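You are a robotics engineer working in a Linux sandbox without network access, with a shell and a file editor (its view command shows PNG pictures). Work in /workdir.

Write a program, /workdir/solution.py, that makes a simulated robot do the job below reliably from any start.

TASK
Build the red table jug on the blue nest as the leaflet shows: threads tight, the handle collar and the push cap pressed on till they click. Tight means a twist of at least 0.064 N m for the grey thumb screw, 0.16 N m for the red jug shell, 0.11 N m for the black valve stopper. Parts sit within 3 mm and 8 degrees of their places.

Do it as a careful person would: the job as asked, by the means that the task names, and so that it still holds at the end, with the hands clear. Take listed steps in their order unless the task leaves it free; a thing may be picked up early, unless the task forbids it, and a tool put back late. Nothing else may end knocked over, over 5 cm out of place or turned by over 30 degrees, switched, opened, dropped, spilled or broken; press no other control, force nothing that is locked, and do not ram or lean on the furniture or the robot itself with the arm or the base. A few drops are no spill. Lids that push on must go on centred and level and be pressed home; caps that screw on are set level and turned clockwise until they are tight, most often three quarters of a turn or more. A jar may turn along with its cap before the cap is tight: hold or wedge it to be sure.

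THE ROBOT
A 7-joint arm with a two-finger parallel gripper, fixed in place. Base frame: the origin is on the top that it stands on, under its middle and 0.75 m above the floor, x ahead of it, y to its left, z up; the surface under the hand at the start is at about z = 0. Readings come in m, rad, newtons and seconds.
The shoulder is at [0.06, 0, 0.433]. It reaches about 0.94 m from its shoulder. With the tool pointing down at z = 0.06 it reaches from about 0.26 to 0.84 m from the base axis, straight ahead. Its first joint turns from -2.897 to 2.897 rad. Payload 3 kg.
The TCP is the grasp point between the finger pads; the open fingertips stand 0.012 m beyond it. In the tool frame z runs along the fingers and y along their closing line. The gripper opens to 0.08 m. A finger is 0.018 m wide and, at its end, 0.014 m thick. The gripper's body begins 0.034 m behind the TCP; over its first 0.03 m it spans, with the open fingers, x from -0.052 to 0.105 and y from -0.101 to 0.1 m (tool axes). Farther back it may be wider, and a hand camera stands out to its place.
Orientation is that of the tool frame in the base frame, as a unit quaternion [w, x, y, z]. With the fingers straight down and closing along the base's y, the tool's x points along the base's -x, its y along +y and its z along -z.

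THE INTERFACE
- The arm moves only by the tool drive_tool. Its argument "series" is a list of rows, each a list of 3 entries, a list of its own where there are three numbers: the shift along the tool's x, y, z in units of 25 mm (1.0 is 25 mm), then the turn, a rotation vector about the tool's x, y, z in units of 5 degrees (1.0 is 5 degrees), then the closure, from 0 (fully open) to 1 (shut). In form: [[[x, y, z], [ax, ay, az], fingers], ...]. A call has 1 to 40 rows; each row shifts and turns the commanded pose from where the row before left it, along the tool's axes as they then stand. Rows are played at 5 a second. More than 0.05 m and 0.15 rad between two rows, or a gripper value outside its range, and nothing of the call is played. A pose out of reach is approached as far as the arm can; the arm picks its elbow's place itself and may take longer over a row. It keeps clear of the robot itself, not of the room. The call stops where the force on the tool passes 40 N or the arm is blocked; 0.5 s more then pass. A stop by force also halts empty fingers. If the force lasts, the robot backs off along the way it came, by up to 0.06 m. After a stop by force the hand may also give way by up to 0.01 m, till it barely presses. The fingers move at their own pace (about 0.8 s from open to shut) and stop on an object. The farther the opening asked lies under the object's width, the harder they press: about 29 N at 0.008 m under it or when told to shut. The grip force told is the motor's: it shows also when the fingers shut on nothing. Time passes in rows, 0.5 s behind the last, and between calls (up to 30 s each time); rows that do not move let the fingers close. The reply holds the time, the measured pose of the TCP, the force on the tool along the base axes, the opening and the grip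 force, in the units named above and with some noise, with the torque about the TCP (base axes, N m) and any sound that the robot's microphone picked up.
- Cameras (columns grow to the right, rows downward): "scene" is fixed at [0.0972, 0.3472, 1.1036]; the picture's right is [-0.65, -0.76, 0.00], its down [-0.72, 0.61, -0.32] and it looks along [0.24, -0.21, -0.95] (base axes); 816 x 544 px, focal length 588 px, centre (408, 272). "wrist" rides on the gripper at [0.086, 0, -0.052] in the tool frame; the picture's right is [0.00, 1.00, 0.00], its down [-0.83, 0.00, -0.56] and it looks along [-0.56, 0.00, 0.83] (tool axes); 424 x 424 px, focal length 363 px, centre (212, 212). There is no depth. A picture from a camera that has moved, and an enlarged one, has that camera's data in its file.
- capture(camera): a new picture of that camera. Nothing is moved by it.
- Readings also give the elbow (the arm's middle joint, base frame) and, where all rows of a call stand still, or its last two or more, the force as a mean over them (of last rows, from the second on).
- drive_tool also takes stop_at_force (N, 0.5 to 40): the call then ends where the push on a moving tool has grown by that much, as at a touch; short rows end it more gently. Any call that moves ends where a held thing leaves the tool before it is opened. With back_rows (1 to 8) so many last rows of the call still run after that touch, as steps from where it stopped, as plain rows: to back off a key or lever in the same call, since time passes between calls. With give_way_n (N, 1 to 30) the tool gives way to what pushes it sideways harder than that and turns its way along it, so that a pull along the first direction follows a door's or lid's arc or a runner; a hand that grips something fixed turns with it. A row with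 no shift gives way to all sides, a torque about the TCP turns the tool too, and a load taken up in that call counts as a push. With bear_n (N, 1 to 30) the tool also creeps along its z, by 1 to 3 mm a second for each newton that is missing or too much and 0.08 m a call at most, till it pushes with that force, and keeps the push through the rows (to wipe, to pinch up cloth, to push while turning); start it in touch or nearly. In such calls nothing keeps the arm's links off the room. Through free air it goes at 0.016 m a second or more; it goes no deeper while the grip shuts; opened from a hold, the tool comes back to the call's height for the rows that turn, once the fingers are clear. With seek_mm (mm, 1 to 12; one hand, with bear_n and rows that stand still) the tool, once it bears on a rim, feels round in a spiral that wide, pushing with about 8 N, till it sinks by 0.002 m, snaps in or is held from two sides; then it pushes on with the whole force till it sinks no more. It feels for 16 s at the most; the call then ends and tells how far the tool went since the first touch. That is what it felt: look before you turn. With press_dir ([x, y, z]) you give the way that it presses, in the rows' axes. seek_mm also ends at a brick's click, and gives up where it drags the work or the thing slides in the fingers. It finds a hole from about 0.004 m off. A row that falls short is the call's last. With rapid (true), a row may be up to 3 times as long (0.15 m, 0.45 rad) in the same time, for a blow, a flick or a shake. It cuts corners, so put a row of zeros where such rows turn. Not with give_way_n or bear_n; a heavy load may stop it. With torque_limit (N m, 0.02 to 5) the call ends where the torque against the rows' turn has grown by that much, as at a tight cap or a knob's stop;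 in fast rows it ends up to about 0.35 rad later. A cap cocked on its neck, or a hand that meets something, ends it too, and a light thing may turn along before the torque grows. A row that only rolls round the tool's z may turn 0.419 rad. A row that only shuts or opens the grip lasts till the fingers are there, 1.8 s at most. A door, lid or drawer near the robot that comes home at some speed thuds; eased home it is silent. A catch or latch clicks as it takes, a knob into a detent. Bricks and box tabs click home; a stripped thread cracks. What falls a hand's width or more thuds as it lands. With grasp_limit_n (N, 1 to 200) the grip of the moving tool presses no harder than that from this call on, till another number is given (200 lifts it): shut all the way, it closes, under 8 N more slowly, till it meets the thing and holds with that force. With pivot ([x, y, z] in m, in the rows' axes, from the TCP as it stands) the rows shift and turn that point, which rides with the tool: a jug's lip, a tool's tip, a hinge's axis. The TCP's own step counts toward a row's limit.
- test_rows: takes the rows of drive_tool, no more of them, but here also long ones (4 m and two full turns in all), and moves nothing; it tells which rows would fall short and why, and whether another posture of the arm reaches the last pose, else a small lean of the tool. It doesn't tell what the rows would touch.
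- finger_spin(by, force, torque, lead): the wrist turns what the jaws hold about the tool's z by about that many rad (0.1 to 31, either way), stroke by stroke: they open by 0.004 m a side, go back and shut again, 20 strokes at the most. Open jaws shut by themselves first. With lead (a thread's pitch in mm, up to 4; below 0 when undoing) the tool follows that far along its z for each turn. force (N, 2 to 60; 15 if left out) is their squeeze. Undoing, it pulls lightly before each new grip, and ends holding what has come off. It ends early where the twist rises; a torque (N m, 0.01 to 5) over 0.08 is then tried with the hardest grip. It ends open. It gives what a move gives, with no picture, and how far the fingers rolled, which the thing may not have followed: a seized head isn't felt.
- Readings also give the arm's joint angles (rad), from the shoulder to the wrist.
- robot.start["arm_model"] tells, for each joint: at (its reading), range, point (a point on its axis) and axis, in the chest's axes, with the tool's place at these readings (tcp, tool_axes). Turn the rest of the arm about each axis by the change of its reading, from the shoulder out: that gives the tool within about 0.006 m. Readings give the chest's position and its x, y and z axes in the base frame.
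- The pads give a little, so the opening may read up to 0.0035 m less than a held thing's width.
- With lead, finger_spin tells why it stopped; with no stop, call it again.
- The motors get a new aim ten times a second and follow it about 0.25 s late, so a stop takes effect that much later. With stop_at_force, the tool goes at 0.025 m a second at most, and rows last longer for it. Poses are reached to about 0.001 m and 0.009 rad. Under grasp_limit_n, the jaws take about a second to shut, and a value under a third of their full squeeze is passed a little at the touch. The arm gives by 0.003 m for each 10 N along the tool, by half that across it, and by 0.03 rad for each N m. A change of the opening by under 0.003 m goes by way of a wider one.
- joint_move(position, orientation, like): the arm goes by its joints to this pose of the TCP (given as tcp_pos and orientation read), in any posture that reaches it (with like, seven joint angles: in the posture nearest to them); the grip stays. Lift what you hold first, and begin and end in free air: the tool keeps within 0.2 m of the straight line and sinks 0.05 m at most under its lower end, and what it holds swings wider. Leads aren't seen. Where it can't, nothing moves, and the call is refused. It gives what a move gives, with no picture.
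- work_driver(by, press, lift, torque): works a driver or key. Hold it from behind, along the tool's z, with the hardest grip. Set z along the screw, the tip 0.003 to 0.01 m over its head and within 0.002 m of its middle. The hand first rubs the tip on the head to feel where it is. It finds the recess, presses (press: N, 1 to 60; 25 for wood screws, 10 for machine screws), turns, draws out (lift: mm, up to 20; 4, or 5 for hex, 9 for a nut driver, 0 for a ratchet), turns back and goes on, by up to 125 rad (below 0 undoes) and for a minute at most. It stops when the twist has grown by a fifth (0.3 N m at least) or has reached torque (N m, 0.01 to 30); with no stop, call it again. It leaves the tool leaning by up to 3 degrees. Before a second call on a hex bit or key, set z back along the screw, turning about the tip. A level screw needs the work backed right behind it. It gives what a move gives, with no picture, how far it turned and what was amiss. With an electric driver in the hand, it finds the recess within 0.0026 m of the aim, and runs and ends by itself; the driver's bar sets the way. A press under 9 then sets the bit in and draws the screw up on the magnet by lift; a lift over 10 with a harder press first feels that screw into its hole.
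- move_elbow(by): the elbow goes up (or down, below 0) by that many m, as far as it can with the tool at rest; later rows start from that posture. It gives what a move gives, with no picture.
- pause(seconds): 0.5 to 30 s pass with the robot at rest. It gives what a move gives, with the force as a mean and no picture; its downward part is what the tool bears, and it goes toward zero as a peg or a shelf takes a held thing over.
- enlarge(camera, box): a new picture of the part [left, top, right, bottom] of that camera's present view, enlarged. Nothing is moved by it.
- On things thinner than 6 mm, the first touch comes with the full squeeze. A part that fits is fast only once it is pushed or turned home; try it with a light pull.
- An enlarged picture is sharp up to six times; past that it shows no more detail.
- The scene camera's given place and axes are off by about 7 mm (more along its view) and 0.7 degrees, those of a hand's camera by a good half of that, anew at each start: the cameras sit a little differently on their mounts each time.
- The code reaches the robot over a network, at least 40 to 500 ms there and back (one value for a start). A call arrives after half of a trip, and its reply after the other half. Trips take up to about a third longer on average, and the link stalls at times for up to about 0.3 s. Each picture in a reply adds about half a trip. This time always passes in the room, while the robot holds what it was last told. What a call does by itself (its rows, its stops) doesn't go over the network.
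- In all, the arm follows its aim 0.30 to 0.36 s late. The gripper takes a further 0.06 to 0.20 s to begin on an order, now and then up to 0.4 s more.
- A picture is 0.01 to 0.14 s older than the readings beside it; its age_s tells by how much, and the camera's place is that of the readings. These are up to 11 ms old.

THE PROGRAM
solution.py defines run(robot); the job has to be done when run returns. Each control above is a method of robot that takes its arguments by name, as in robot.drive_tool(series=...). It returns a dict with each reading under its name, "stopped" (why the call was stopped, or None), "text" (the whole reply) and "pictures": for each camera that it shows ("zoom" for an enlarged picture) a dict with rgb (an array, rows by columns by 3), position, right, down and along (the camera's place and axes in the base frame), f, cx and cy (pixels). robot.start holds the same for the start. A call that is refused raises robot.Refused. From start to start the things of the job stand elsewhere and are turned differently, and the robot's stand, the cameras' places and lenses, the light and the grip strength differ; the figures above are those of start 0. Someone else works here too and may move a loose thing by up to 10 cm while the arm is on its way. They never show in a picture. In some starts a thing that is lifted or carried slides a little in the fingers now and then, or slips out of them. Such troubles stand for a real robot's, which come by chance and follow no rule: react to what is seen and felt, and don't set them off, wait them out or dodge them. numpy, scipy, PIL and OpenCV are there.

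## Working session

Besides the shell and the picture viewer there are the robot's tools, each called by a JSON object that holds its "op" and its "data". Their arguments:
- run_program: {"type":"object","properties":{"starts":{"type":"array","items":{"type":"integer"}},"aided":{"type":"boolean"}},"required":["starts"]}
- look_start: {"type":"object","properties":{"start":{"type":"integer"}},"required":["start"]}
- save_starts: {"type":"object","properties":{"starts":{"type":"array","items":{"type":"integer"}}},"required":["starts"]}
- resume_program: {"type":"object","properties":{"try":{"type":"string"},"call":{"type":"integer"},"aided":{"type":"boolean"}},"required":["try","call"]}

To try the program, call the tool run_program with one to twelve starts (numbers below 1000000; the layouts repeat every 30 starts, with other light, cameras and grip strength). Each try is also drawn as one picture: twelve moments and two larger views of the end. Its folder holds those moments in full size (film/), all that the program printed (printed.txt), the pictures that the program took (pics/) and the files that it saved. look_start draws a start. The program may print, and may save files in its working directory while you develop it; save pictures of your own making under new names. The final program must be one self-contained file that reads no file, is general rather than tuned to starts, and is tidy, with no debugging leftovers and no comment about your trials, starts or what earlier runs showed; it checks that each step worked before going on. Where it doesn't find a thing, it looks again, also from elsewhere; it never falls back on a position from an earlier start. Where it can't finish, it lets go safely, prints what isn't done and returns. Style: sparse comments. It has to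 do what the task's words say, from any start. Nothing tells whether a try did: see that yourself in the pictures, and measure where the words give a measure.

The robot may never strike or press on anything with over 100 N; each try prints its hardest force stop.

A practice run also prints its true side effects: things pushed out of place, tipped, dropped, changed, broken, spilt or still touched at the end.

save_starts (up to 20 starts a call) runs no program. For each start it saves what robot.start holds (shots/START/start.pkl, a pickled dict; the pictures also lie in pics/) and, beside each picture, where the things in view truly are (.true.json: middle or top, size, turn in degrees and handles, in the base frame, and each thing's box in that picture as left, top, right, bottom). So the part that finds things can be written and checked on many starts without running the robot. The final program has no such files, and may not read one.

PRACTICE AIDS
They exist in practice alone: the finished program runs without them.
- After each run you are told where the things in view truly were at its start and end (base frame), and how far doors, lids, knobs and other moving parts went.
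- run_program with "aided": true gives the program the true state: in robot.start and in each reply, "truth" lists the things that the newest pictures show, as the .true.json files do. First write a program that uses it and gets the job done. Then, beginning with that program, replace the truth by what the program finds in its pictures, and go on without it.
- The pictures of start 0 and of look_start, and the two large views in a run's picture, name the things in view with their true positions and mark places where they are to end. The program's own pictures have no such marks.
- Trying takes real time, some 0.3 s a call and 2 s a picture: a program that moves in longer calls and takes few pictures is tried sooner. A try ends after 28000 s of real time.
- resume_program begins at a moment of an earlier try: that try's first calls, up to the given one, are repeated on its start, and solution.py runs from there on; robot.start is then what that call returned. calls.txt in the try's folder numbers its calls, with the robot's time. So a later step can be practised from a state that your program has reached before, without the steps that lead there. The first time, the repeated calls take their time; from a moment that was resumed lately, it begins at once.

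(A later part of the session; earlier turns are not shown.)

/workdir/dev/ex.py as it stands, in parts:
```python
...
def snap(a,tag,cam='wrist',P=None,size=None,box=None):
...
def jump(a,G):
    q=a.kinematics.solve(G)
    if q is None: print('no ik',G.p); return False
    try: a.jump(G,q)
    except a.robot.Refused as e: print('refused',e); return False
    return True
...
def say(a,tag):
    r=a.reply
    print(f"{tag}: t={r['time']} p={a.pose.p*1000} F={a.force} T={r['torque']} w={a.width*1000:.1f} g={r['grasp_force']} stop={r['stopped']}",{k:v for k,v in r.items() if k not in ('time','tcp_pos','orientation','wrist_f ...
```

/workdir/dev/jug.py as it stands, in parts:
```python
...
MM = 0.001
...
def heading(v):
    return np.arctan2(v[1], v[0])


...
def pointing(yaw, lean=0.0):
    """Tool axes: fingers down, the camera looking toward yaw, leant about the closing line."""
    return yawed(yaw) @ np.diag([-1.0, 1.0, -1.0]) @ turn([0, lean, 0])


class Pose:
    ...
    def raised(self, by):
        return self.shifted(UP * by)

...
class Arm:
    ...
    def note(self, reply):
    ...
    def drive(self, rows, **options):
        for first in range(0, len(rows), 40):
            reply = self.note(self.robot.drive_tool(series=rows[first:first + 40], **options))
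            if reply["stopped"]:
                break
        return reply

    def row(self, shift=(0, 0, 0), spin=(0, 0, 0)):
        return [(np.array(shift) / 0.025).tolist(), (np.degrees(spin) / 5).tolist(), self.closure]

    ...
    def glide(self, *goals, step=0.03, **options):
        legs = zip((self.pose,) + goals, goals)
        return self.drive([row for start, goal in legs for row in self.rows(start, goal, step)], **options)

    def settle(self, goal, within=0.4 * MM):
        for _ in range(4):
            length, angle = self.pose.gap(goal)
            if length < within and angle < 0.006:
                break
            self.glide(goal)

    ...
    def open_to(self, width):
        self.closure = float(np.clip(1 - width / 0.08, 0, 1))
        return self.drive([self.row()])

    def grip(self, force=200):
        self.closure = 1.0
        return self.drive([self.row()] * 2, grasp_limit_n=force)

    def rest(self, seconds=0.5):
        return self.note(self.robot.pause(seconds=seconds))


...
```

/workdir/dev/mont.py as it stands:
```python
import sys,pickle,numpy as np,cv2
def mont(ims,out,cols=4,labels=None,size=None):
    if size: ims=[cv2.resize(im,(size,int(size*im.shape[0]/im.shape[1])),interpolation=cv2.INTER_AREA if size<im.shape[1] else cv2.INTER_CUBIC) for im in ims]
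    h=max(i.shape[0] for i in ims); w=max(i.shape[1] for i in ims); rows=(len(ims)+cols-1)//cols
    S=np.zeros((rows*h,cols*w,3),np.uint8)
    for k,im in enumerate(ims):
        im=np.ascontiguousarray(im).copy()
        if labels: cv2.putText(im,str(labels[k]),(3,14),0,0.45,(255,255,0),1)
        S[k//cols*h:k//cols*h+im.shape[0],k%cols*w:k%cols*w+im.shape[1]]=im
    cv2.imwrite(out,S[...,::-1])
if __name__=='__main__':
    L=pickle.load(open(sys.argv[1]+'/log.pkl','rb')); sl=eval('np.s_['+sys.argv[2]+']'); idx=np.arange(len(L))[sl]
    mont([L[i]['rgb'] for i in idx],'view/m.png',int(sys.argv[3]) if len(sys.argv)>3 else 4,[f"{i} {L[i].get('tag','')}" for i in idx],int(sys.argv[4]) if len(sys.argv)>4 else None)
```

View /workdir/view/leaf.png

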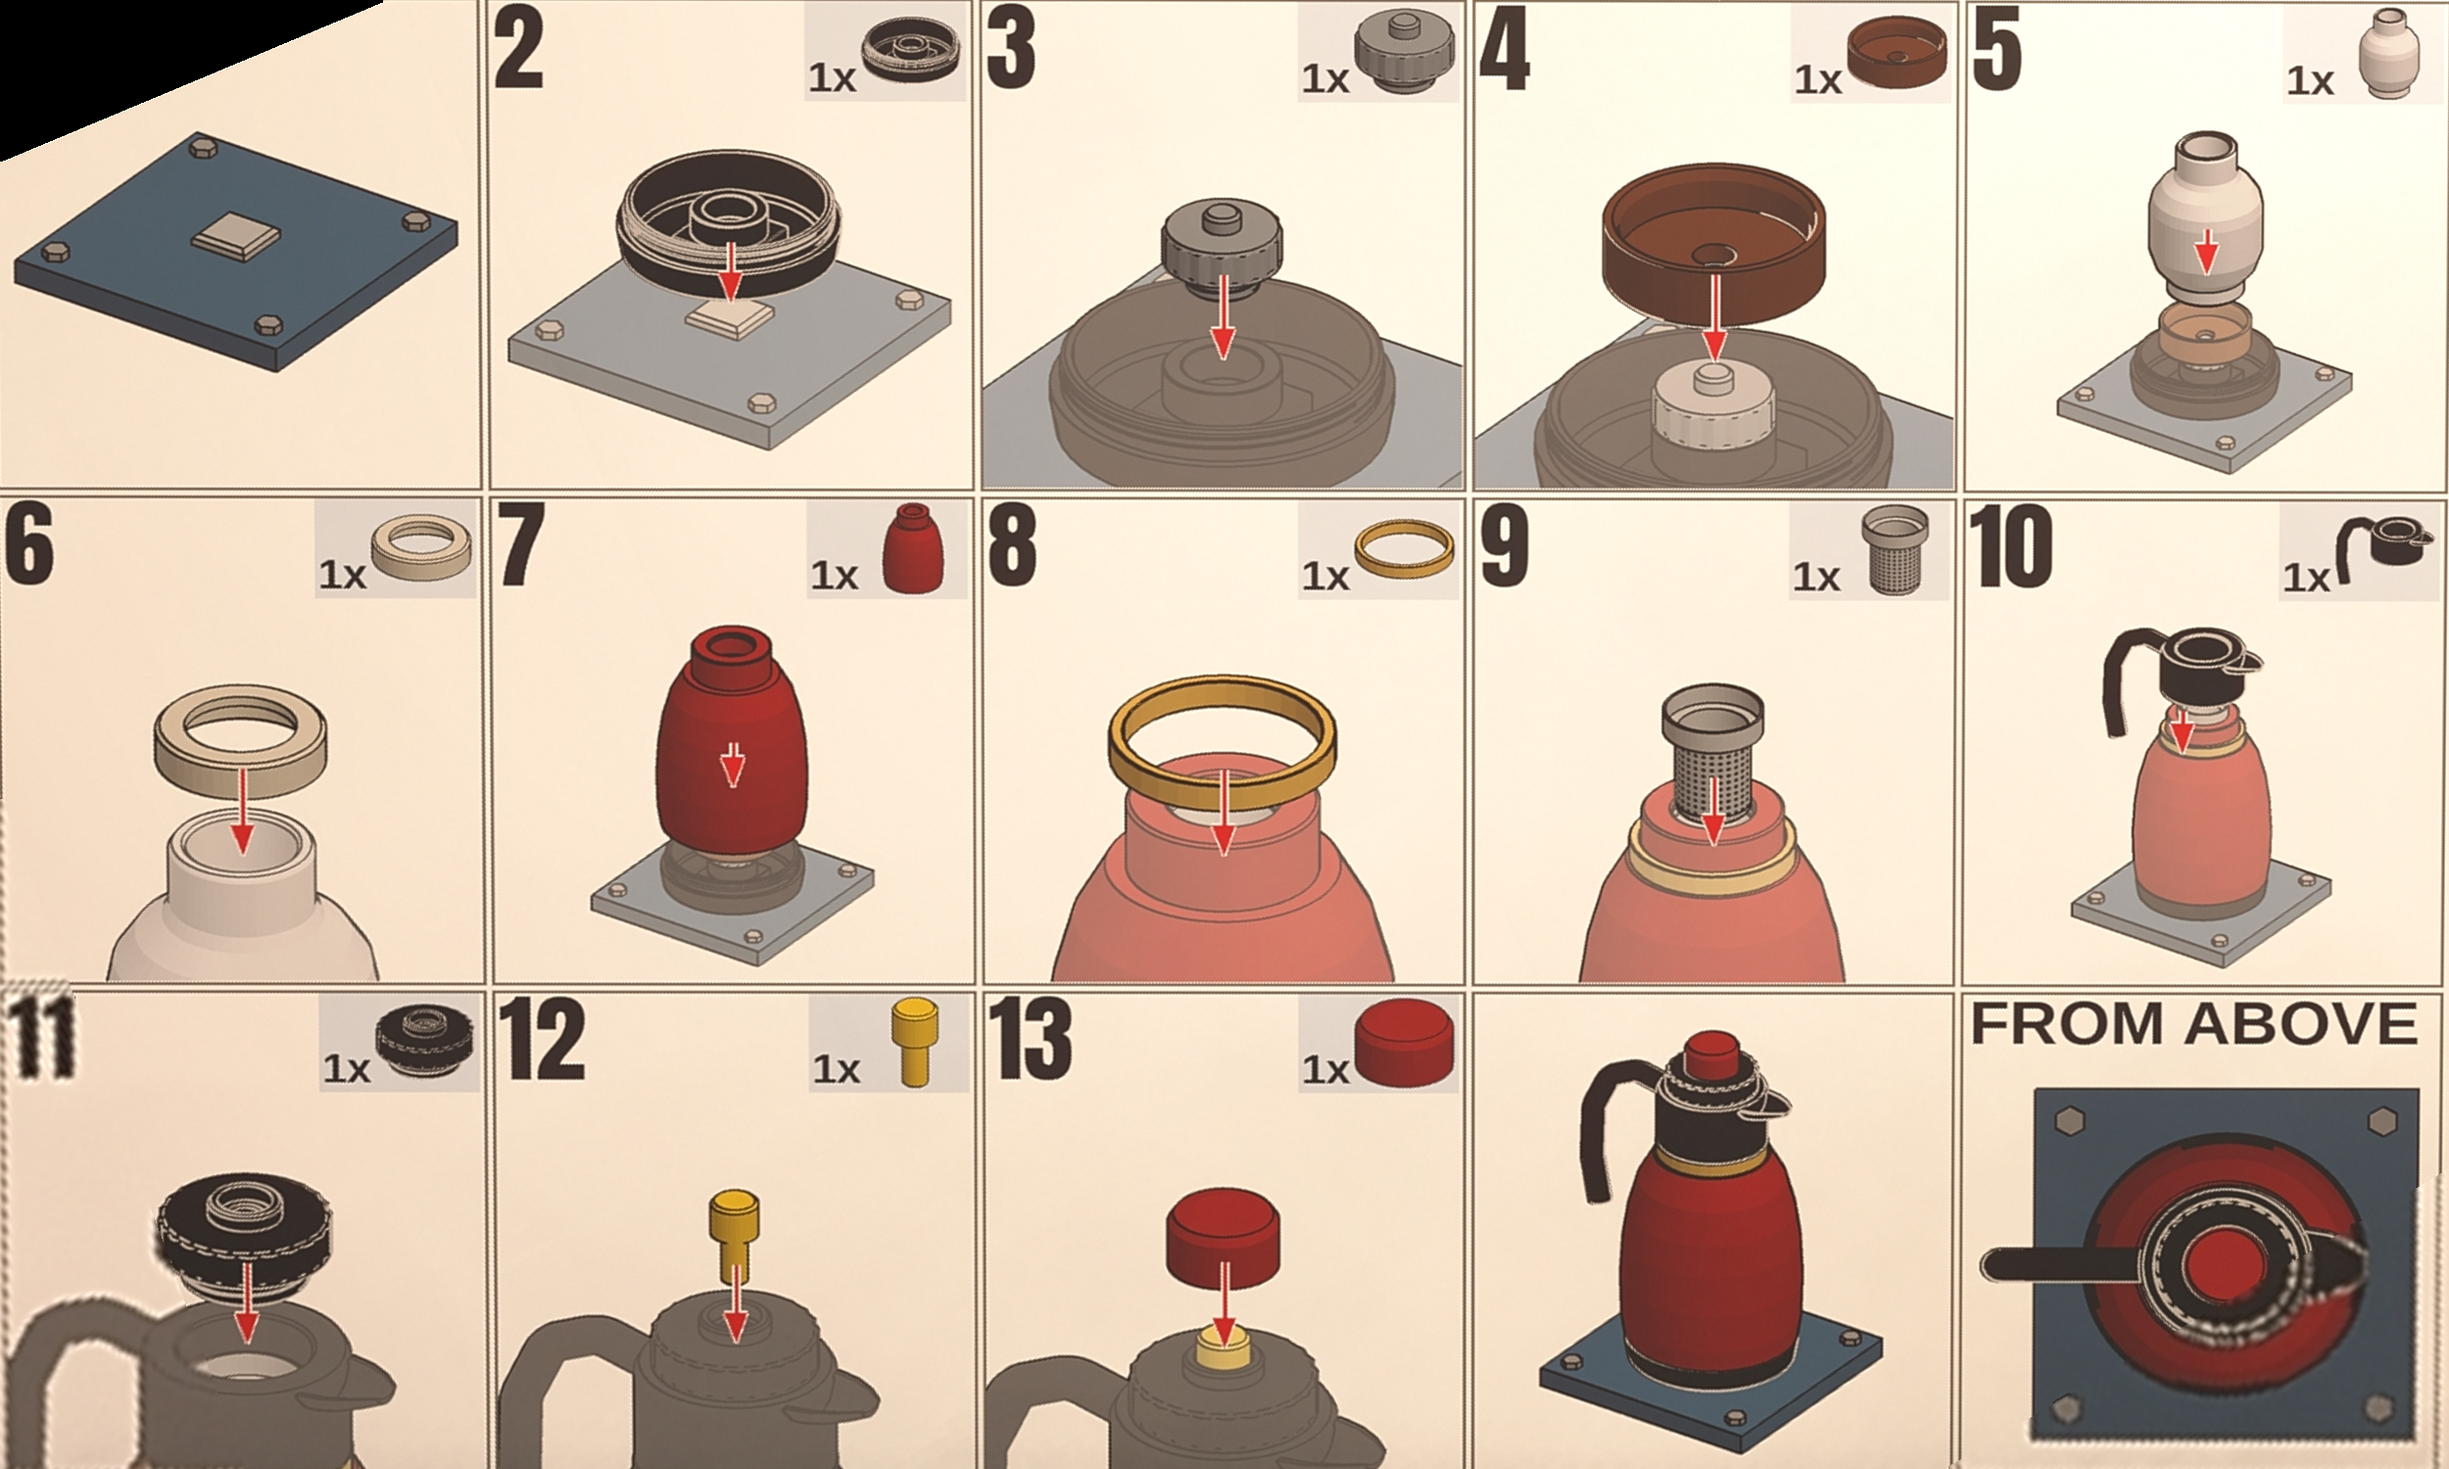

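View /workdir/start0/pics/000_scene.png

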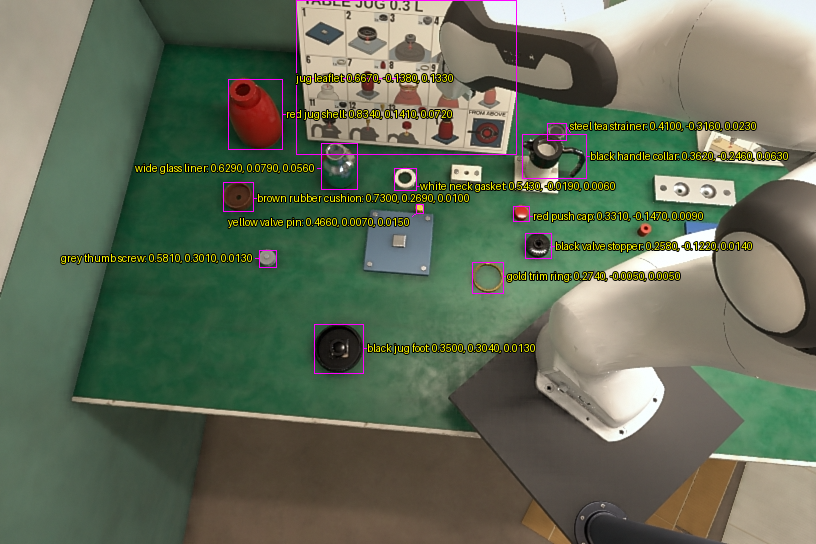

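```bash
cd /workdir; cat > dev/asm.py <<'E'
from ex import *
import json
def setup(robot,start):
    S=pickle.load(open(f'/workdir/shots/{start}/start.pkl','rb'))
    for k in ('arm_model',): robot.start.setdefault(k,S[k])
    if 'tcp_pos' not in robot.start: robot.start.update({k:v for k,v in robot.pause(seconds=0.5).items()})
    a=Arm(robot); a.scene=S['pictures']['scene']
    if a.reply['grasp_force']>1: a.closure=1.0
    else: a.closure=1-a.width/0.08
    T={t['name'].split()[-1]:t for t in json.load(open(f'/workdir/shots/{start}/pics/000_scene.true.json'))['things']}
    return a,T
def tell(a,tag):
    say(a,tag); print('   ',a.reply['text'].split('\n')[0][:400])
def pick(a,P,yaw,z,w,force=200,up=0.25,lean=0):
    G=Pose([P[0],P[1],z*MM],pointing(yaw,lean))
    if a.pose.p[2]<up-0.01: a.glide(a.pose.raised(up-a.pose.p[2]))
    jump(a,Pose([P[0],P[1],up],G.R)); a.open_to(w*MM)
    a.glide(G.raised(0.01)); a.settle(G); a.grip(force); say(a,'grip')
    a.glide(G.raised(up-G.p[2]))
def over(a,N,yaw,z,up=0.25,lean=0):
    G=Pose([N[0],N[1],z*MM],pointing(yaw,lean))
    jump(a,Pose([N[0],N[1],up],G.R)); a.glide(G); a.settle(G); return G
def touch(a,d,f=4,step=0.002):
    a.glide(a.pose.raised(-d*MM),step=step,stop_at_force=f); tell(a,'touch')
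def truth(a,*names):
    r=a.robot.capture(camera='scene')
    for t in r['truth']:
        if t['name'].split()[-1] in names: print('   truth',{k:v for k,v in t.items() if k!='box'})
E
cat > solution.py <<'E'
import sys; sys.path.insert(0,'/workdir/dev')
from asm import *
def run(robot):
    a,T=setup(robot,0); N=np.array([0.4425,0.0815,0])
    print(robot.start['text'])
    fy=np.radians(T['foot']['yaw'])+np.pi
    pick(a,T['foot']['centre'],fy,24,42,up=0.15)
    G=over(a,N,np.pi/4,24+25,up=0.15); snap(a,'foot')
    touch(a,20); a.rest(); tell(a,'rest')
    a.drive([a.row()]*3,bear_n=8); tell(a,'bear')
    a.open_to(0.042); a.glide(a.pose.raised(0.1)); truth(a,'foot'); snap(a,'foot on',P=N+[0,0,0.03],size=0.12)
    pick(a,T['screw']['centre'],0.5,18,45,up=0.15)
    G=over(a,N,0.5,18+45,up=0.15); snap(a,'screw')
    touch(a,25); a.rest(); tell(a,'rest'); truth(a,'screw')
    a.drive([a.row()]*3,bear_n=4); tell(a,'bear')
    a.note(robot.finger_spin(by=20,force=15,torque=0.08,lead=2)); tell(a,'spin'); print(a.reply['text']); truth(a,'screw')
    a.glide(a.pose.raised(0.1));snap(a,'screw on',P=N+[0,0,0.03],size=0.12)
E
cat runs/008_start4/calls.txt | head -20; ls runs/008_start4
```

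```text
1 5.9 s joint_move
2 6.2 s enlarge
3 9.4 s joint_move
4 9.7 s enlarge
5 13.2 s joint_move
6 13.5 s enlarge
7 16.9 s joint_move
8 17.2 s enlarge
9 19.4 s joint_move
10 21.5 s joint_move
11 21.8 s enlarge
12 24.6 s joint_move
13 24.9 s enlarge
14 28.4 s joint_move
15 28.7 s enlarge
16 31.8 s joint_move
17 32.1 s enlarge
18 39.8 s joint_move
19 40.1 s enlarge
20 47.7 s joint_move
calls.txt
film
film.png
log.pkl
pics
printed.txt
solution.py
```

{"op": "run_program", "data": {"starts": [0], "aided": true}}

```text
start 0: the program ran to its end; ended at 83 s after 46 calls; force stops 0; side effects: tj screw is still touched; picture: runs/009_start0/film.png
truly, at the start (base frame, m): black jug foot middle [0.35, 0.304, 0.013], turned -129.0 degrees; brown rubber cushion middle [0.73, 0.269, 0.01], turned 9.0 degrees; wide glass liner middle [0.629, 0.079, 0.056], turned 28.0 degrees; white neck gasket middle [0.543, -0.019, 0.006], turned -49.0 degrees; gold trim ring middle [0.274, -0.005, 0.005], turned -158.0 degrees; steel tea strainer middle [0.41, -0.316, 0.023], turned -58.0 degrees; yellow valve pin middle [0.466, 0.007, 0.015], turned 8.0 degrees; grey thumb screw middle [0.581, 0.301, 0.013], turned 46.0 degrees; red jug shell middle [0.834, 0.141, 0.072], turned 133.0 degrees; black handle collar middle [0.362, -0.246, 0.063], turned 45.0 degrees; black valve stopper middle [0.258, -0.122, 0.014], turned -137.0 degrees; red push cap middle [0.331, -0.147, 0.009], turned 20.0 degrees; jug leaflet middle [0.667, -0.138, 0.133], turned -135.0 degrees
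truly, at the end (base frame, m): black jug foot middle [0.442, 0.082, 0.114], turned -135.0 degrees; brown rubber cushion middle [0.73, 0.269, 0.01], turned 9.0 degrees; wide glass liner middle [0.629, 0.079, 0.056], turned 28.0 degrees; white neck gasket middle [0.543, -0.019, 0.006], turned -49.0 degrees; gold trim ring middle [0.274, -0.005, 0.005], turned -158.0 degrees; yellow valve pin middle [0.466, 0.007, 0.015], turned 8.0 degrees; grey thumb screw middle [0.442, 0.082, 0.13], turned -143.0 degrees; red jug shell middle [0.834, 0.141, 0.072], turned 133.0 degrees; black valve stopper middle [0.258, -0.122, 0.014], turned -137.0 degrees; red push cap middle [0.331, -0.147, 0.009], turned 20.0 degrees; jug leaflet middle [0.667, -0.138, 0.133], turned -135.0 degrees
ed in row 8: the force on the tool changed by as much as was asked; the commanded pose now lies on the row's line, as far along as the tool got {'stopped in row 8': "the force on the tool changed by as much as was asked; the commanded pose now lies on the row's line, as far along as the tool got"}
    time: 20.6
rest: t=21.7 p=[442.   80.4  36.5] F=[ 0.82  0.79 -0.07] T=[0.02, -0.02, -0.03] w=30.0 g=29.3 stop=None {}
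    time: 21.7
bear: t=23.1 p=[442.   80.5  36. ] F=[-1.55  0.64  7.11] T=[0.17, 0.02, 0.0] w=30.0 g=29.4 stop=None {}
    time: 23.1
   truth {'name': 'black jug foot', 'centre': [0.442, 0.08, 0.025], 'size': [0.092, 0.092, 0.026], 'yaw': -135.0, 'tilt': 0, 'foot_top_z': [0.012, 0.038]}
grip: t=38.7 p=[581.5 300.7  18.7] F=[ 0.05 -0.04  0.  ] T=[0.02, 0.03, 0.01] w=30.4 g=28.9 stop=None {}
touch: t=50.8 p=[442.7  81.6  47.4] F=[-0.5  0.  -0.6] T=[-0.04, 0.0, -0.02] w=30.4 g=29.5 stop=stopped in row 11: the force on the tool changed by as much as was asked; the commanded pose now lies on the row's line, as far along as the tool got {'stopped in row 11': "the force on the tool changed by as much as was asked; the commanded pose now lies on the row's line, as far along as the tool got"}
    time: 50.8
rest: t=52.0 p=[442.7  81.6  47.4] F=[ 0.03 -0.01  0.07] T=[-0.02, 0.01, 0.0] w=30.4 g=29.4 stop=None {}
    time: 52.0
   truth {'name': 'grey thumb screw', 'centre': [0.443, 0.081, 0.042], 'size': [0.032, 0.032, 0.025], 'yaw': 45.0, 'tilt': 0, 'foot_top_z': [0.029, 0.054]}
bear: t=53.6 p=[442.7  81.6  47.4] F=[-1.01 -0.21  3.86] T=[-0.03, -0.01, -0.03] w=30.4 g=29.3 stop=None {}
    time: 53.6
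spin: t=80.7 p=[442.2  81.3  46.4] F=[0.15 0.14 0.23] T=[0.01, 0.02, -0.01] w=47.6 g=0.0 stop=the twist at the wrist rose to the torque asked for {'fingers rolled': 3.107, 'strokes': 4}
    time: 80.7
time: 80.7
tcp_pos: [0.4422, 0.0813, 0.0464]
orientation: [0.003, -0.19, 0.982, 0.001]
wrist_force: [0.5, 0.5, -0.2]
mean force: [0.15, 0.14, 0.23]
torque: [0.01, 0.02, -0.01]
grip_width: 0.0476
grasp_force: 0.0
joint angles: [0.209, 0.62, 0.012, 2.604, 0.058, -0.089, -0.222]
elbow: [0.3035, 0.0555, 0.6387]
chest position: [-0.0001, -0.0001, 0.4329]
chest axes: [[1.0, 0.0, 0.0], [0.0, 1.0, 0.0], [0.0, 0.0, 1.0]]
fingers rolled: 3.107
strokes: 4
stopped: the twist at the wrist rose to the torque asked for
   truth {'name': 'grey thumb screw', 'centre': [0.442, 0.081, 0.041], 'size': [0.032, 0.032, 0.025], 'yaw': -143.0, 'tilt': 0, 'foot_top_z': [0.028, 0.053]}
```

```bash
cd /workdir; head -40 runs/009_start0/printed.txt | cut -c1-600; cat runs/009_start0/calls.txt | tr '\n' ';'; python dev/mont.py runs/009_start0 : 4
```

```text
time: 0.0
tcp_pos: [0.4433, -0.1078, 0.3746]
orientation: [0.0, 0.0, 1.0, 0.0]
wrist_force: [-0.7, -0.4, 0.2]
torque: [0.03, 0.03, 0.02]
grip_width: 0.0799
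grasp_force: 0.0
joint angles: [-0.265, -0.382, -0.009, 2.627, -0.005, 0.897, -0.271]
elbow: [0.0173, 0.0111, 0.7578]
chest position: [-0.0001, -0.0001, 0.4329]
chest axes: [[1.0, -0.0002, 0.0], [0.0002, 1.0, 0.0], [0.0, 0.0, 1.0]]
grip: t=10.8 p=[350.8 304.   24.2] F=[-0.05  0.19  0.45] T=[-0.03, -0.03, -0.03] w=30.0 g=29.3 stop=None {}
touch: t=20.6 p=[442.4  80.9  36.5] F=[ 0.4 -1.6  0.7] T=[0.0, -0.01, 0.03] w=30.0 g=28.6 stop=stopped in row 8: the force on the tool changed by as much as was asked; the commanded pose now lies on the row's line, as far along as the tool got {'stopped in row 8': "the force on the tool changed by as much as was asked; the commanded pose now lies on the row's line, as far along as the tool got"}
    time: 20.6
rest: t=21.7 p=[442.   80.4  36.5] F=[ 0.82  0.79 -0.07] T=[0.02, -0.02, -0.03] w=30.0 g=29.3 stop=None {}
    time: 21.7
bear: t=23.1 p=[442.   80.5  36. ] F=[-1.55  0.64  7.11] T=[0.17, 0.02, 0.0] w=30.0 g=29.4 stop=None {}
    time: 23.1
   truth {'name': 'black jug foot', 'centre': [0.442, 0.08, 0.025], 'size': [0.092, 0.092, 0.026], 'yaw': -135.0, 'tilt': 0, 'foot_top_z': [0.012, 0.038]}
grip: t=38.7 p=[581.5 300.7  18.7] F=[ 0.05 -0.04  0.  ] T=[0.02, 0.03, 0.01] w=30.4 g=28.9 stop=None {}
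touch: t=50.8 p=[442.7  81.6  47.4] F=[-0.5  0.  -0.6] T=[-0.04, 0.0, -0.02] w=30.4 g=29.5 stop=stopped in row 11: the force on the tool changed by as much as was asked; the commanded pose now lies on the row's line, as far along as the tool got {'stopped in row 11': "the force on the tool changed by as much as was asked; the commanded pose now lies on the row's line, as far along as the tool got"}
    time: 50.8
rest: t=52.0 p=[442.7  81.6  47.4] F=[ 0.03 -0.01  0.07] T=[-0.02, 0.01, 0.0] w=30.4 g=29.4 stop=None {}
    time: 52.0
   truth {'name': 'grey thumb screw', 'centre': [0.443, 0.081, 0.042], 'size': [0.032, 0.032, 0.025], 'yaw': 45.0, 'tilt': 0, 'foot_top_z': [0.029, 0.054]}
bear: t=53.6 p=[442.7  81.6  47.4] F=[-1.01 -0.21  3.86] T=[-0.03, -0.01, -0.03] w=30.4 g=29.3 stop=None {}
    time: 53.6
spin: t=80.7 p=[442.2  81.3  46.4] F=[0.15 0.14 0.23] T=[0.01, 0.02, -0.01] w=47.6 g=0.0 stop=the twist at the wrist rose to the torque asked for {'fingers rolled': 3.107, 'strokes': 4}
    time: 80.7
time: 80.7
tcp_pos: [0.4422, 0.0813, 0.0464]
orientation: [0.003, -0.19, 0.982, 0.001]
wrist_force: [0.5, 0.5, -0.2]
mean force: [0.15, 0.14, 0.23]
torque: [0.01, 0.02, -0.01]
grip_width: 0.0476
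grasp_force: 0.0
joint angles: [0.209, 0.62, 0.012, 2.604, 0.058, -0.089, -0.222]
elbow: [0.3035, 0.0555, 0.6387]
chest position: [-0.0001, -0.0001, 0.4329]
1 2.6 s joint_move;2 4.0 s drive_tool;3 5.6 s drive_tool;4 6.6 s drive_tool;5 7.5 s drive_tool;6 8.5 s drive_tool;7 9.5 s drive_tool;8 10.8 s drive_tool;9 12.6 s drive_tool;10 14.5 s joint_move;11 16.1 s drive_tool;12 17.1 s drive_tool;13 18.1 s drive_tool;14 18.2 s capture;15 20.6 s drive_tool;16 21.7 s pause;17 23.1 s drive_tool;18 24.9 s drive_tool;19 26.4 s drive_tool;20 26.6 s capture;21 26.8 s enlarge;22 27.8 s drive_tool;23 30.0 s joint_move;24 31.5 s drive_tool;25 33.3 s drive_tool;26 34.3 s drive_tool;27 35.2 s drive_tool;28 36.2 s drive_tool;29 37.1 s drive_tool;30 38.7 s drive_tool;31 40.5 s drive_tool;32 42.6 s joint_move;33 44.0 s drive_tool;34 44.9 s drive_tool;35 45.9 s drive_tool;36 46.9 s drive_tool;37 47.8 s drive_tool;38 48.0 s capture;39 50.8 s drive_tool;40 52.0 s pause;41 52.2 s capture;42 53.6 s drive_tool;43 80.7 s finger_spin;44 80.9 s capture;45 82.6 s drive_tool;46 82.7 s enlarge;
```

View /workdir/view/m.png

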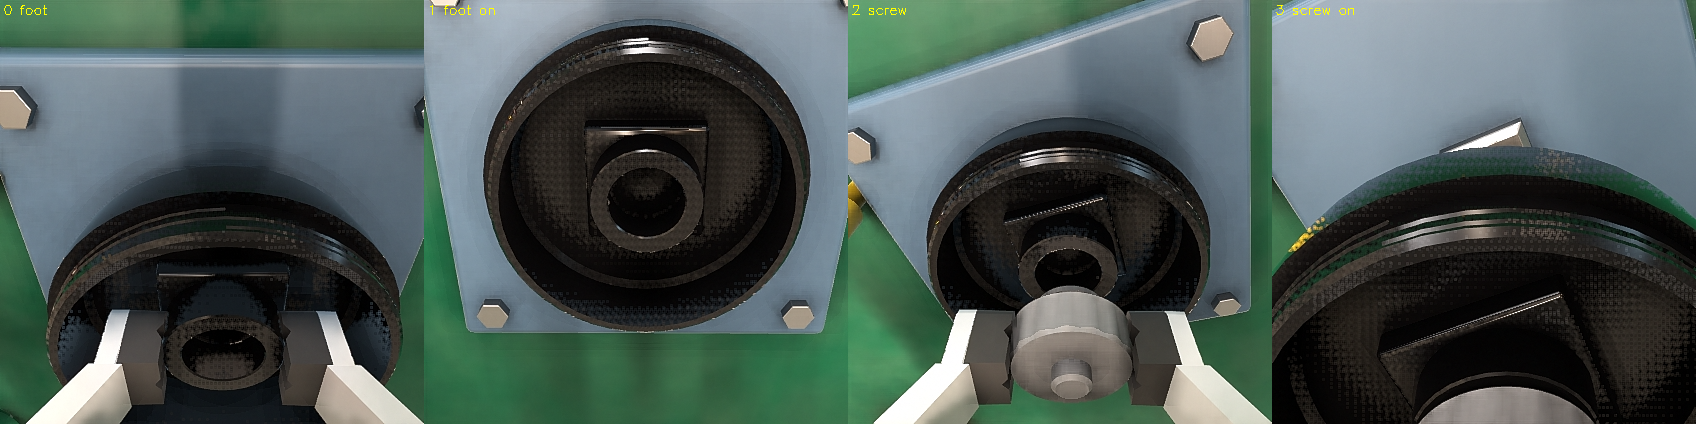

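```bash
cd /workdir; cat > solution.py <<'E'
import sys; sys.path.insert(0,'/workdir/dev')
from asm import *
def run(robot):
    a,T=setup(robot,0); N=np.array([0.4425,0.0815,0])
    tot=0
    for k in range(40):
        d=0.3 if k<8 else 0.1
        a.drive([a.row(spin=(0,0,d))]+[a.row()],bear_n=3); tot+=d
        t=[a.reply['torque'][2]]
        for _ in range(2): t.append(a.rest()['torque'][2])
        print(f'{tot:.1f} z={a.pose.p[2]*1000:.1f} yaw={heading(-a.pose.R[:,0]):.3f} Tz={t} F={a.force}',a.reply['stopped'],[k for k in a.reply if 'sound' in k or 'hear' in k])
        if k%4==3: truth(a,'screw')
        if abs(np.mean(t))>0.6 or a.joints[6]>2.7: break
    print(a.reply['text'])
E
```

```text
(no output)
```

{"op": "resume_program", "data": {"try": "runs/009_start0", "call": 42, "aided": true}}

```text
start 0: the program ran to its end; ended at 191 s after 130 calls; force stops 0; side effects: tj foot is still touched; tj screw is still touched; picture: runs/010_start0/film.png
truly, at the start (base frame, m): black jug foot middle [0.35, 0.304, 0.013], turned -129.0 degrees; brown rubber cushion middle [0.73, 0.269, 0.01], turned 9.0 degrees; wide glass liner middle [0.629, 0.079, 0.056], turned 28.0 degrees; white neck gasket middle [0.543, -0.019, 0.006], turned -49.0 degrees; gold trim ring middle [0.274, -0.005, 0.005], turned -158.0 degrees; steel tea strainer middle [0.41, -0.316, 0.023], turned -58.0 degrees; yellow valve pin middle [0.466, 0.007, 0.015], turned 8.0 degrees; grey thumb screw middle [0.581, 0.301, 0.013], turned 46.0 degrees; red jug shell middle [0.834, 0.141, 0.072], turned 133.0 degrees; black handle collar middle [0.362, -0.246, 0.063], turned 45.0 degrees; black valve stopper middle [0.258, -0.122, 0.014], turned -137.0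 degrees; red push cap middle [0.331, -0.147, 0.009], turned 20.0 degrees; jug leaflet middle [0.667, -0.138, 0.133], turned -135.0 degrees
truly, at the end (base frame, m): black jug foot middle [0.443, 0.081, 0.025], turned -136.0 degrees; brown rubber cushion middle [0.73, 0.269, 0.01], turned 9.0 degrees; wide glass liner middle [0.629, 0.079, 0.056], turned 28.0 degrees; steel tea strainer middle [0.41, -0.316, 0.023], turned -58.0 degrees; grey thumb screw middle [0.443, 0.081, 0.041], turned -156.0 degrees; red jug shell middle [0.834, 0.141, 0.072], turned 133.0 degrees; black handle collar middle [0.362, -0.246, 0.063], turned 45.0 degrees; red push cap middle [0.331, -0.147, 0.009], turned 20.0 degrees; jug leaflet middle [0.667, -0.138, 0.133], turned -135.0 degrees
  0.94] None []
2.9 z=46.6 yaw=-2.399 Tz=[0.0, 0.01, 0.04] F=[-1.89 -2.71  1.61] None []
3.0 z=46.5 yaw=-2.507 Tz=[0.01, 0.05, 0.06] F=[-4.5  -2.39  4.41] None []
3.1 z=46.6 yaw=-2.605 Tz=[0.05, 0.01, 0.06] F=[-2.81 -3.79  4.13] None []
3.2 z=46.6 yaw=-2.706 Tz=[0.04, 0.06, 0.06] F=[-3.41 -2.41  4.25] None []
3.3 z=46.6 yaw=-2.804 Tz=[-0.01, 0.04, 0.05] F=[-2.83 -3.47  4.18] None []
3.4 z=46.6 yaw=-2.903 Tz=[0.05, 0.02, 0.02] F=[-3.12 -2.59  4.38] None []
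3.5 z=46.6 yaw=-2.997 Tz=[0.03, 0.05, 0.02] F=[-3.06 -0.95  1.42] None []
3.6 z=46.6 yaw=-2.997 Tz=[0.04, 0.05, 0.06] F=[-2.66 -0.95  1.22] None []
3.7 z=46.6 yaw=-2.997 Tz=[0.02, 0.04, 0.03] F=[-2.89 -1.01  0.95] None []
3.8 z=46.6 yaw=-2.995 Tz=[0.11, 0.07, 0.01] F=[-2.65 -1.44  0.75] None []
3.9 z=46.6 yaw=-2.997 Tz=[0.05, 0.02, 0.03] F=[-2.31 -1.1   1.12] None []
4.0 z=46.6 yaw=-2.997 Tz=[0.04, 0.04, 0.01] F=[-1.85 -2.22  1.35] None []
4.1 z=46.6 yaw=-2.997 Tz=[0.02, 0.04, 0.05] F=[-2.72 -2.21  1.16] None []
4.2 z=46.6 yaw=-2.997 Tz=[0.0, 0.01, 0.07] F=[-2.27 -2.02  1.24] None []
4.3 z=46.6 yaw=-2.997 Tz=[0.04, 0.03, 0.01] F=[-2.1  -1.86  1.02] None []
4.4 z=46.6 yaw=-2.997 Tz=[0.03, 0.09, 0.02] F=[-2.14 -1.72  1.36] None []
4.5 z=46.6 yaw=-2.997 Tz=[0.07, 0.05, 0.06] F=[-2.1  -2.14  1.23] None []
4.6 z=46.6 yaw=-2.997 Tz=[0.03, 0.02, 0.04] F=[-2.15 -1.98  1.35] None []
4.7 z=46.6 yaw=-2.997 Tz=[0.01, 0.01, 0.02] F=[-2.61 -1.95  1.3 ] None []
4.8 z=46.6 yaw=-2.997 Tz=[0.08, 0.05, 0.04] F=[-2.02 -2.22  0.99] None []
4.9 z=46.6 yaw=-2.997 Tz=[0.03, 0.06, 0.03] F=[-2.   -2.09  1.44] None []
5.0 z=46.6 yaw=-2.997 Tz=[0.01, 0.05, 0.03] F=[-2.44 -1.95  1.45] None []
5.1 z=46.6 yaw=-2.997 Tz=[0.03, 0.04, 0.03] F=[-1.68 -2.06  1.43] None []
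5.2 z=46.6 yaw=-2.997 Tz=[0.02, 0.05, 0.01] F=[-2.17 -2.01  1.01] None []
5.3 z=46.6 yaw=-2.997 Tz=[0.03, 0.02, 0.06] F=[-2.37 -1.96  1.16] None []
5.4 z=46.6 yaw=-2.997 Tz=[0.09, 0.04, 0.06] F=[-1.95 -2.08  1.31] None []
5.5 z=46.6 yaw=-2.997 Tz=[0.05, 0.0, 0.05] F=[-1.98 -2.08  1.26] None []
5.6 z=46.6 yaw=-2.997 Tz=[0.0, 0.05, 0.03] F=[-2.53 -1.99  1.16] None []
time: 190.6
tcp_pos: [0.4421, 0.0811, 0.0466]
orientation: [0.0, 0.997, 0.072, 0.004]
wrist_force: [-2.7, -1.8, 0.8]
mean force: [-2.53, -1.99, 1.16]
torque: [0.0, 0.06, 0.03]
grip_width: 0.0302
grasp_force: 29.1
joint angles: [1.049, 0.778, -0.555, 2.431, 1.562, 0.374, 2.07]
elbow: [0.2355, 0.217, 0.6106]
chest position: [-0.0001, -0.0001, 0.4329]
chest axes: [[1.0, 0.0, 0.0], [0.0, 1.0, 0.0], [0.0, 0.0, 1.0]]
```

```bash
cd /workdir; head -22 runs/010_start0/printed.txt | cut -c1-200; python - <<'E'
import pickle
S=pickle.load(open('shots/0/start.pkl','rb')); print(S['arm_model']['range']); print(S.keys())
E
```

```text
0.3 z=47.3 yaw=0.196 Tz=[0.02, 0.01, -0.01] F=[-0.32 -0.63  3.  ] None []
0.6 z=47.2 yaw=-0.104 Tz=[0.0, -0.01, 0.05] F=[-0.19 -0.46  3.64] None []
0.9 z=47.1 yaw=-0.403 Tz=[-0.02, 0.0, 0.03] F=[ 0.69 -1.75  3.25] None []
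1.2 z=47.1 yaw=-0.707 Tz=[0.04, -0.01, -0.03] F=[ 0.   -0.06  3.68] None []
1.5 z=47.0 yaw=-1.009 Tz=[0.02, 0.0, 0.01] F=[-1.78 -2.05  3.97] None []
1.8 z=46.9 yaw=-1.311 Tz=[0.01, 0.05, 0.01] F=[-0.94 -1.14  4.33] None []
2.1 z=46.8 yaw=-1.608 Tz=[0.01, -0.01, -0.02] F=[-1.6  -2.94  0.83] None []
2.4 z=46.8 yaw=-1.905 Tz=[0.02, 0.0, 0.03] F=[-3.75 -1.88  1.69] None []
2.5 z=46.7 yaw=-2.000 Tz=[-0.01, -0.01, 0.01] F=[-2.24 -2.6   0.89] None []
2.6 z=46.7 yaw=-2.106 Tz=[0.0, -0.02, 0.03] F=[-1.96 -2.61  0.82] None []
2.7 z=46.7 yaw=-2.204 Tz=[0.0, 0.02, 0.0] F=[-3.1  -1.68  1.89] None []
2.8 z=46.5 yaw=-2.306 Tz=[0.0, 0.04, 0.0] F=[-1.75 -2.49  0.94] None []
2.9 z=46.6 yaw=-2.399 Tz=[0.0, 0.01, 0.04] F=[-1.89 -2.71  1.61] None []
3.0 z=46.5 yaw=-2.507 Tz=[0.01, 0.05, 0.06] F=[-4.5  -2.39  4.41] None []
3.1 z=46.6 yaw=-2.605 Tz=[0.05, 0.01, 0.06] F=[-2.81 -3.79  4.13] None []
3.2 z=46.6 yaw=-2.706 Tz=[0.04, 0.06, 0.06] F=[-3.41 -2.41  4.25] None []
3.3 z=46.6 yaw=-2.804 Tz=[-0.01, 0.04, 0.05] F=[-2.83 -3.47  4.18] None []
3.4 z=46.6 yaw=-2.903 Tz=[0.05, 0.02, 0.02] F=[-3.12 -2.59  4.38] None []
3.5 z=46.6 yaw=-2.997 Tz=[0.03, 0.05, 0.02] F=[-3.06 -0.95  1.42] None []
3.6 z=46.6 yaw=-2.997 Tz=[0.04, 0.05, 0.06] F=[-2.66 -0.95  1.22] None []
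3.7 z=46.6 yaw=-2.997 Tz=[0.02, 0.04, 0.03] F=[-2.89 -1.01  0.95] None []
3.8 z=46.6 yaw=-2.995 Tz=[0.11, 0.07, 0.01] F=[-2.65 -1.44  0.75] None []
[[-2.86234, 2.86234], [-1.72788, 1.72788], [-2.86234, 2.86234], [0.10472, 3.03687], [-2.86234, 2.86234], [-0.57596, 3.12414], [-3.64774, 2.07694]]
dict_keys(['stopped', 'text', 'time', 'tcp_pos', 'orientation', 'wrist_force', 'torque', 'grip_width', 'grasp_force', 'joint angles', 'elbow', 'chest position', 'chest axes', 'pictures', 'arm_model'])
```

```bash
cd /workdir; cat > solution.py <<'E'
import sys; sys.path.insert(0,'/workdir/dev')
from asm import *
def run(robot):
    a,T=setup(robot,0); N=np.array([0.4425,0.0815,0])
    a.drive([a.row(spin=(0,0,.3))]*8+[a.row()],bear_n=3); tot=2.4
    a.open_to(0.042); a.drive([a.row(spin=(0,0,-.4))]*12); a.grip(); say(a,'regrip'); print(a.joints); truth(a,'screw')
    for k in range(30):
        d=0.15
        a.drive([a.row(spin=(0,0,d))]); tot+=d
        t=[a.reply['torque'][2]]
        for _ in range(2): t.append(a.rest()['torque'][2])
        print(f'{tot:.2f} z={a.pose.p[2]*1000:.1f} yaw={heading(-a.pose.R[:,0]):.3f} Tz={t} F={a.force}',a.reply['stopped'],[k for k in a.reply if 'sound' in k or 'hear' in k])
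        if k%4==3: truth(a,'screw')
        if abs(np.mean(t))>0.9 or a.joints[6]>2.0: break
    print(a.reply['text'])
E
```

```text
(no output)
```

{"op": "resume_program", "data": {"try": "runs/009_start0", "call": 42, "aided": true}}

```text
start 0: the program ran to its end; ended at 164 s after 102 calls; force stops 0; side effects: tj foot is still touched; tj screw is still touched; picture: runs/011_start0/film.png
truly, at the start (base frame, m): black jug foot middle [0.35, 0.304, 0.013], turned -129.0 degrees; brown rubber cushion middle [0.73, 0.269, 0.01], turned 9.0 degrees; wide glass liner middle [0.629, 0.079, 0.056], turned 28.0 degrees; white neck gasket middle [0.543, -0.019, 0.006], turned -49.0 degrees; gold trim ring middle [0.274, -0.005, 0.005], turned -158.0 degrees; steel tea strainer middle [0.41, -0.316, 0.023], turned -58.0 degrees; yellow valve pin middle [0.466, 0.007, 0.015], turned 8.0 degrees; grey thumb screw middle [0.581, 0.301, 0.013], turned 46.0 degrees; red jug shell middle [0.834, 0.141, 0.072], turned 133.0 degrees; black handle collar middle [0.362, -0.246, 0.063], turned 45.0 degrees; black valve stopper middle [0.258, -0.122, 0.014], turned -137.0 degrees; red push cap middle [0.331, -0.147, 0.009], turned 20.0 degrees; jug leaflet middle [0.667, -0.138, 0.133], turned -135.0 degrees
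truly, at the end (base frame, m): black jug foot middle [0.442, 0.081, 0.025], turned -138.0 degrees; brown rubber cushion middle [0.73, 0.269, 0.01], turned 9.0 degrees; wide glass liner middle [0.629, 0.079, 0.056], turned 28.0 degrees; white neck gasket middle [0.543, -0.019, 0.006], turned -49.0 degrees; gold trim ring middle [0.274, -0.005, 0.005], turned -158.0 degrees; yellow valve pin middle [0.466, 0.007, 0.015], turned 8.0 degrees; grey thumb screw middle [0.442, 0.081, 0.04], turned 13.0 degrees; red jug shell middle [0.834, 0.141, 0.072], turned 133.0 degrees; black valve stopper middle [0.258, -0.122, 0.014], turned -137.0 degrees; red push cap middle [0.331, -0.147, 0.009], turned 20.0 degrees; jug leaflet middle [0.667, -0.138, 0.133], turned -135.0 degrees
', 'centre': [0.442, 0.081, 0.041], 'size': [0.032, 0.032, 0.025], 'yaw': 167.0, 'tilt': 0, 'foot_top_z': [0.028, 0.053]}
4.35 z=46.6 yaw=0.951 Tz=[0.08, 0.09, 0.08] F=[-1.07 -2.65  1.13] None []
4.50 z=46.7 yaw=0.797 Tz=[0.08, 0.11, 0.09] F=[-2.54 -3.74  1.75] None []
4.65 z=46.6 yaw=0.647 Tz=[0.06, 0.09, 0.04] F=[-3.89 -3.16  1.66] None []
4.80 z=46.4 yaw=0.499 Tz=[0.09, 0.08, 0.1] F=[-5.23 -3.4   4.68] None []
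   truth {'name': 'grey thumb screw', 'centre': [0.442, 0.081, 0.04], 'size': [0.032, 0.032, 0.025], 'yaw': 133.0, 'tilt': 0, 'foot_top_z': [0.028, 0.053]}
4.95 z=46.5 yaw=0.348 Tz=[0.08, 0.06, 0.07] F=[-2.98 -4.45  1.82] None []
5.10 z=46.6 yaw=0.198 Tz=[0.08, 0.05, 0.09] F=[-4.67 -1.87  1.88] None []
5.25 z=46.7 yaw=0.050 Tz=[0.09, 0.02, 0.1] F=[-4.51 -2.54  1.88] None []
5.40 z=46.6 yaw=-0.104 Tz=[0.06, 0.04, 0.08] F=[-1.55 -1.96  0.66] None []
   truth {'name': 'grey thumb screw', 'centre': [0.442, 0.081, 0.04], 'size': [0.032, 0.032, 0.025], 'yaw': 98.0, 'tilt': 1, 'foot_top_z': [0.028, 0.053]}
5.55 z=46.6 yaw=-0.251 Tz=[0.07, 0.11, 0.06] F=[-3.55 -0.45  1.31] None []
5.70 z=46.5 yaw=-0.399 Tz=[0.05, 0.07, 0.04] F=[-5.91 -2.21  4.54] None []
5.85 z=46.5 yaw=-0.549 Tz=[0.06, 0.08, 0.05] F=[-5.19 -1.07  4.11] None []
6.00 z=46.4 yaw=-0.700 Tz=[0.09, 0.06, 0.03] F=[-3.93 -0.94  2.17] None []
   truth {'name': 'grey thumb screw', 'centre': [0.442, 0.081, 0.04], 'size': [0.032, 0.032, 0.025], 'yaw': 64.0, 'tilt': 0, 'foot_top_z': [0.027, 0.053]}
6.15 z=46.3 yaw=-0.851 Tz=[0.1, 0.06, 0.04] F=[-4.59 -0.26  4.41] None []
6.30 z=46.3 yaw=-0.999 Tz=[0.05, 0.07, 0.06] F=[-4.93 -1.06  4.87] None []
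6.45 z=46.3 yaw=-1.148 Tz=[0.14, 0.02, 0.02] F=[-3.59 -0.54  2.03] None []
6.60 z=46.3 yaw=-1.299 Tz=[0.06, 0.07, 0.07] F=[-3.66 -0.19  4.59] None []
   truth {'name': 'grey thumb screw', 'centre': [0.442, 0.081, 0.04], 'size': [0.032, 0.032, 0.025], 'yaw': 30.0, 'tilt': 0, 'foot_top_z': [0.027, 0.052]}
6.75 z=46.3 yaw=-1.450 Tz=[0.07, 0.06, 0.03] F=[-4.65 -0.41  4.36] None []
6.90 z=46.3 yaw=-1.596 Tz=[0.08, 0.04, 0.05] F=[-2.34  1.94  1.03] None []
time: 163.5
tcp_pos: [0.4421, 0.0819, 0.0463]
orientation: [-0.001, 0.716, 0.698, 0.001]
wrist_force: [-2.3, 1.6, 0.9]
mean force: [-2.34, 1.94, 1.03]
torque: [0.02, 0.06, 0.05]
grip_width: 0.0306
grasp_force: 28.7
joint angles: [0.379, 0.637, 0.019, 2.51, 0.981, -0.012, 1.007]
elbow: [0.2984, 0.093, 0.6381]
chest position: [-0.0001, -0.0001, 0.4329]
chest axes: [[1.0, 0.0, 0.0], [0.0, 1.0, 0.0], [0.0, 0.0, 1.0]]
```

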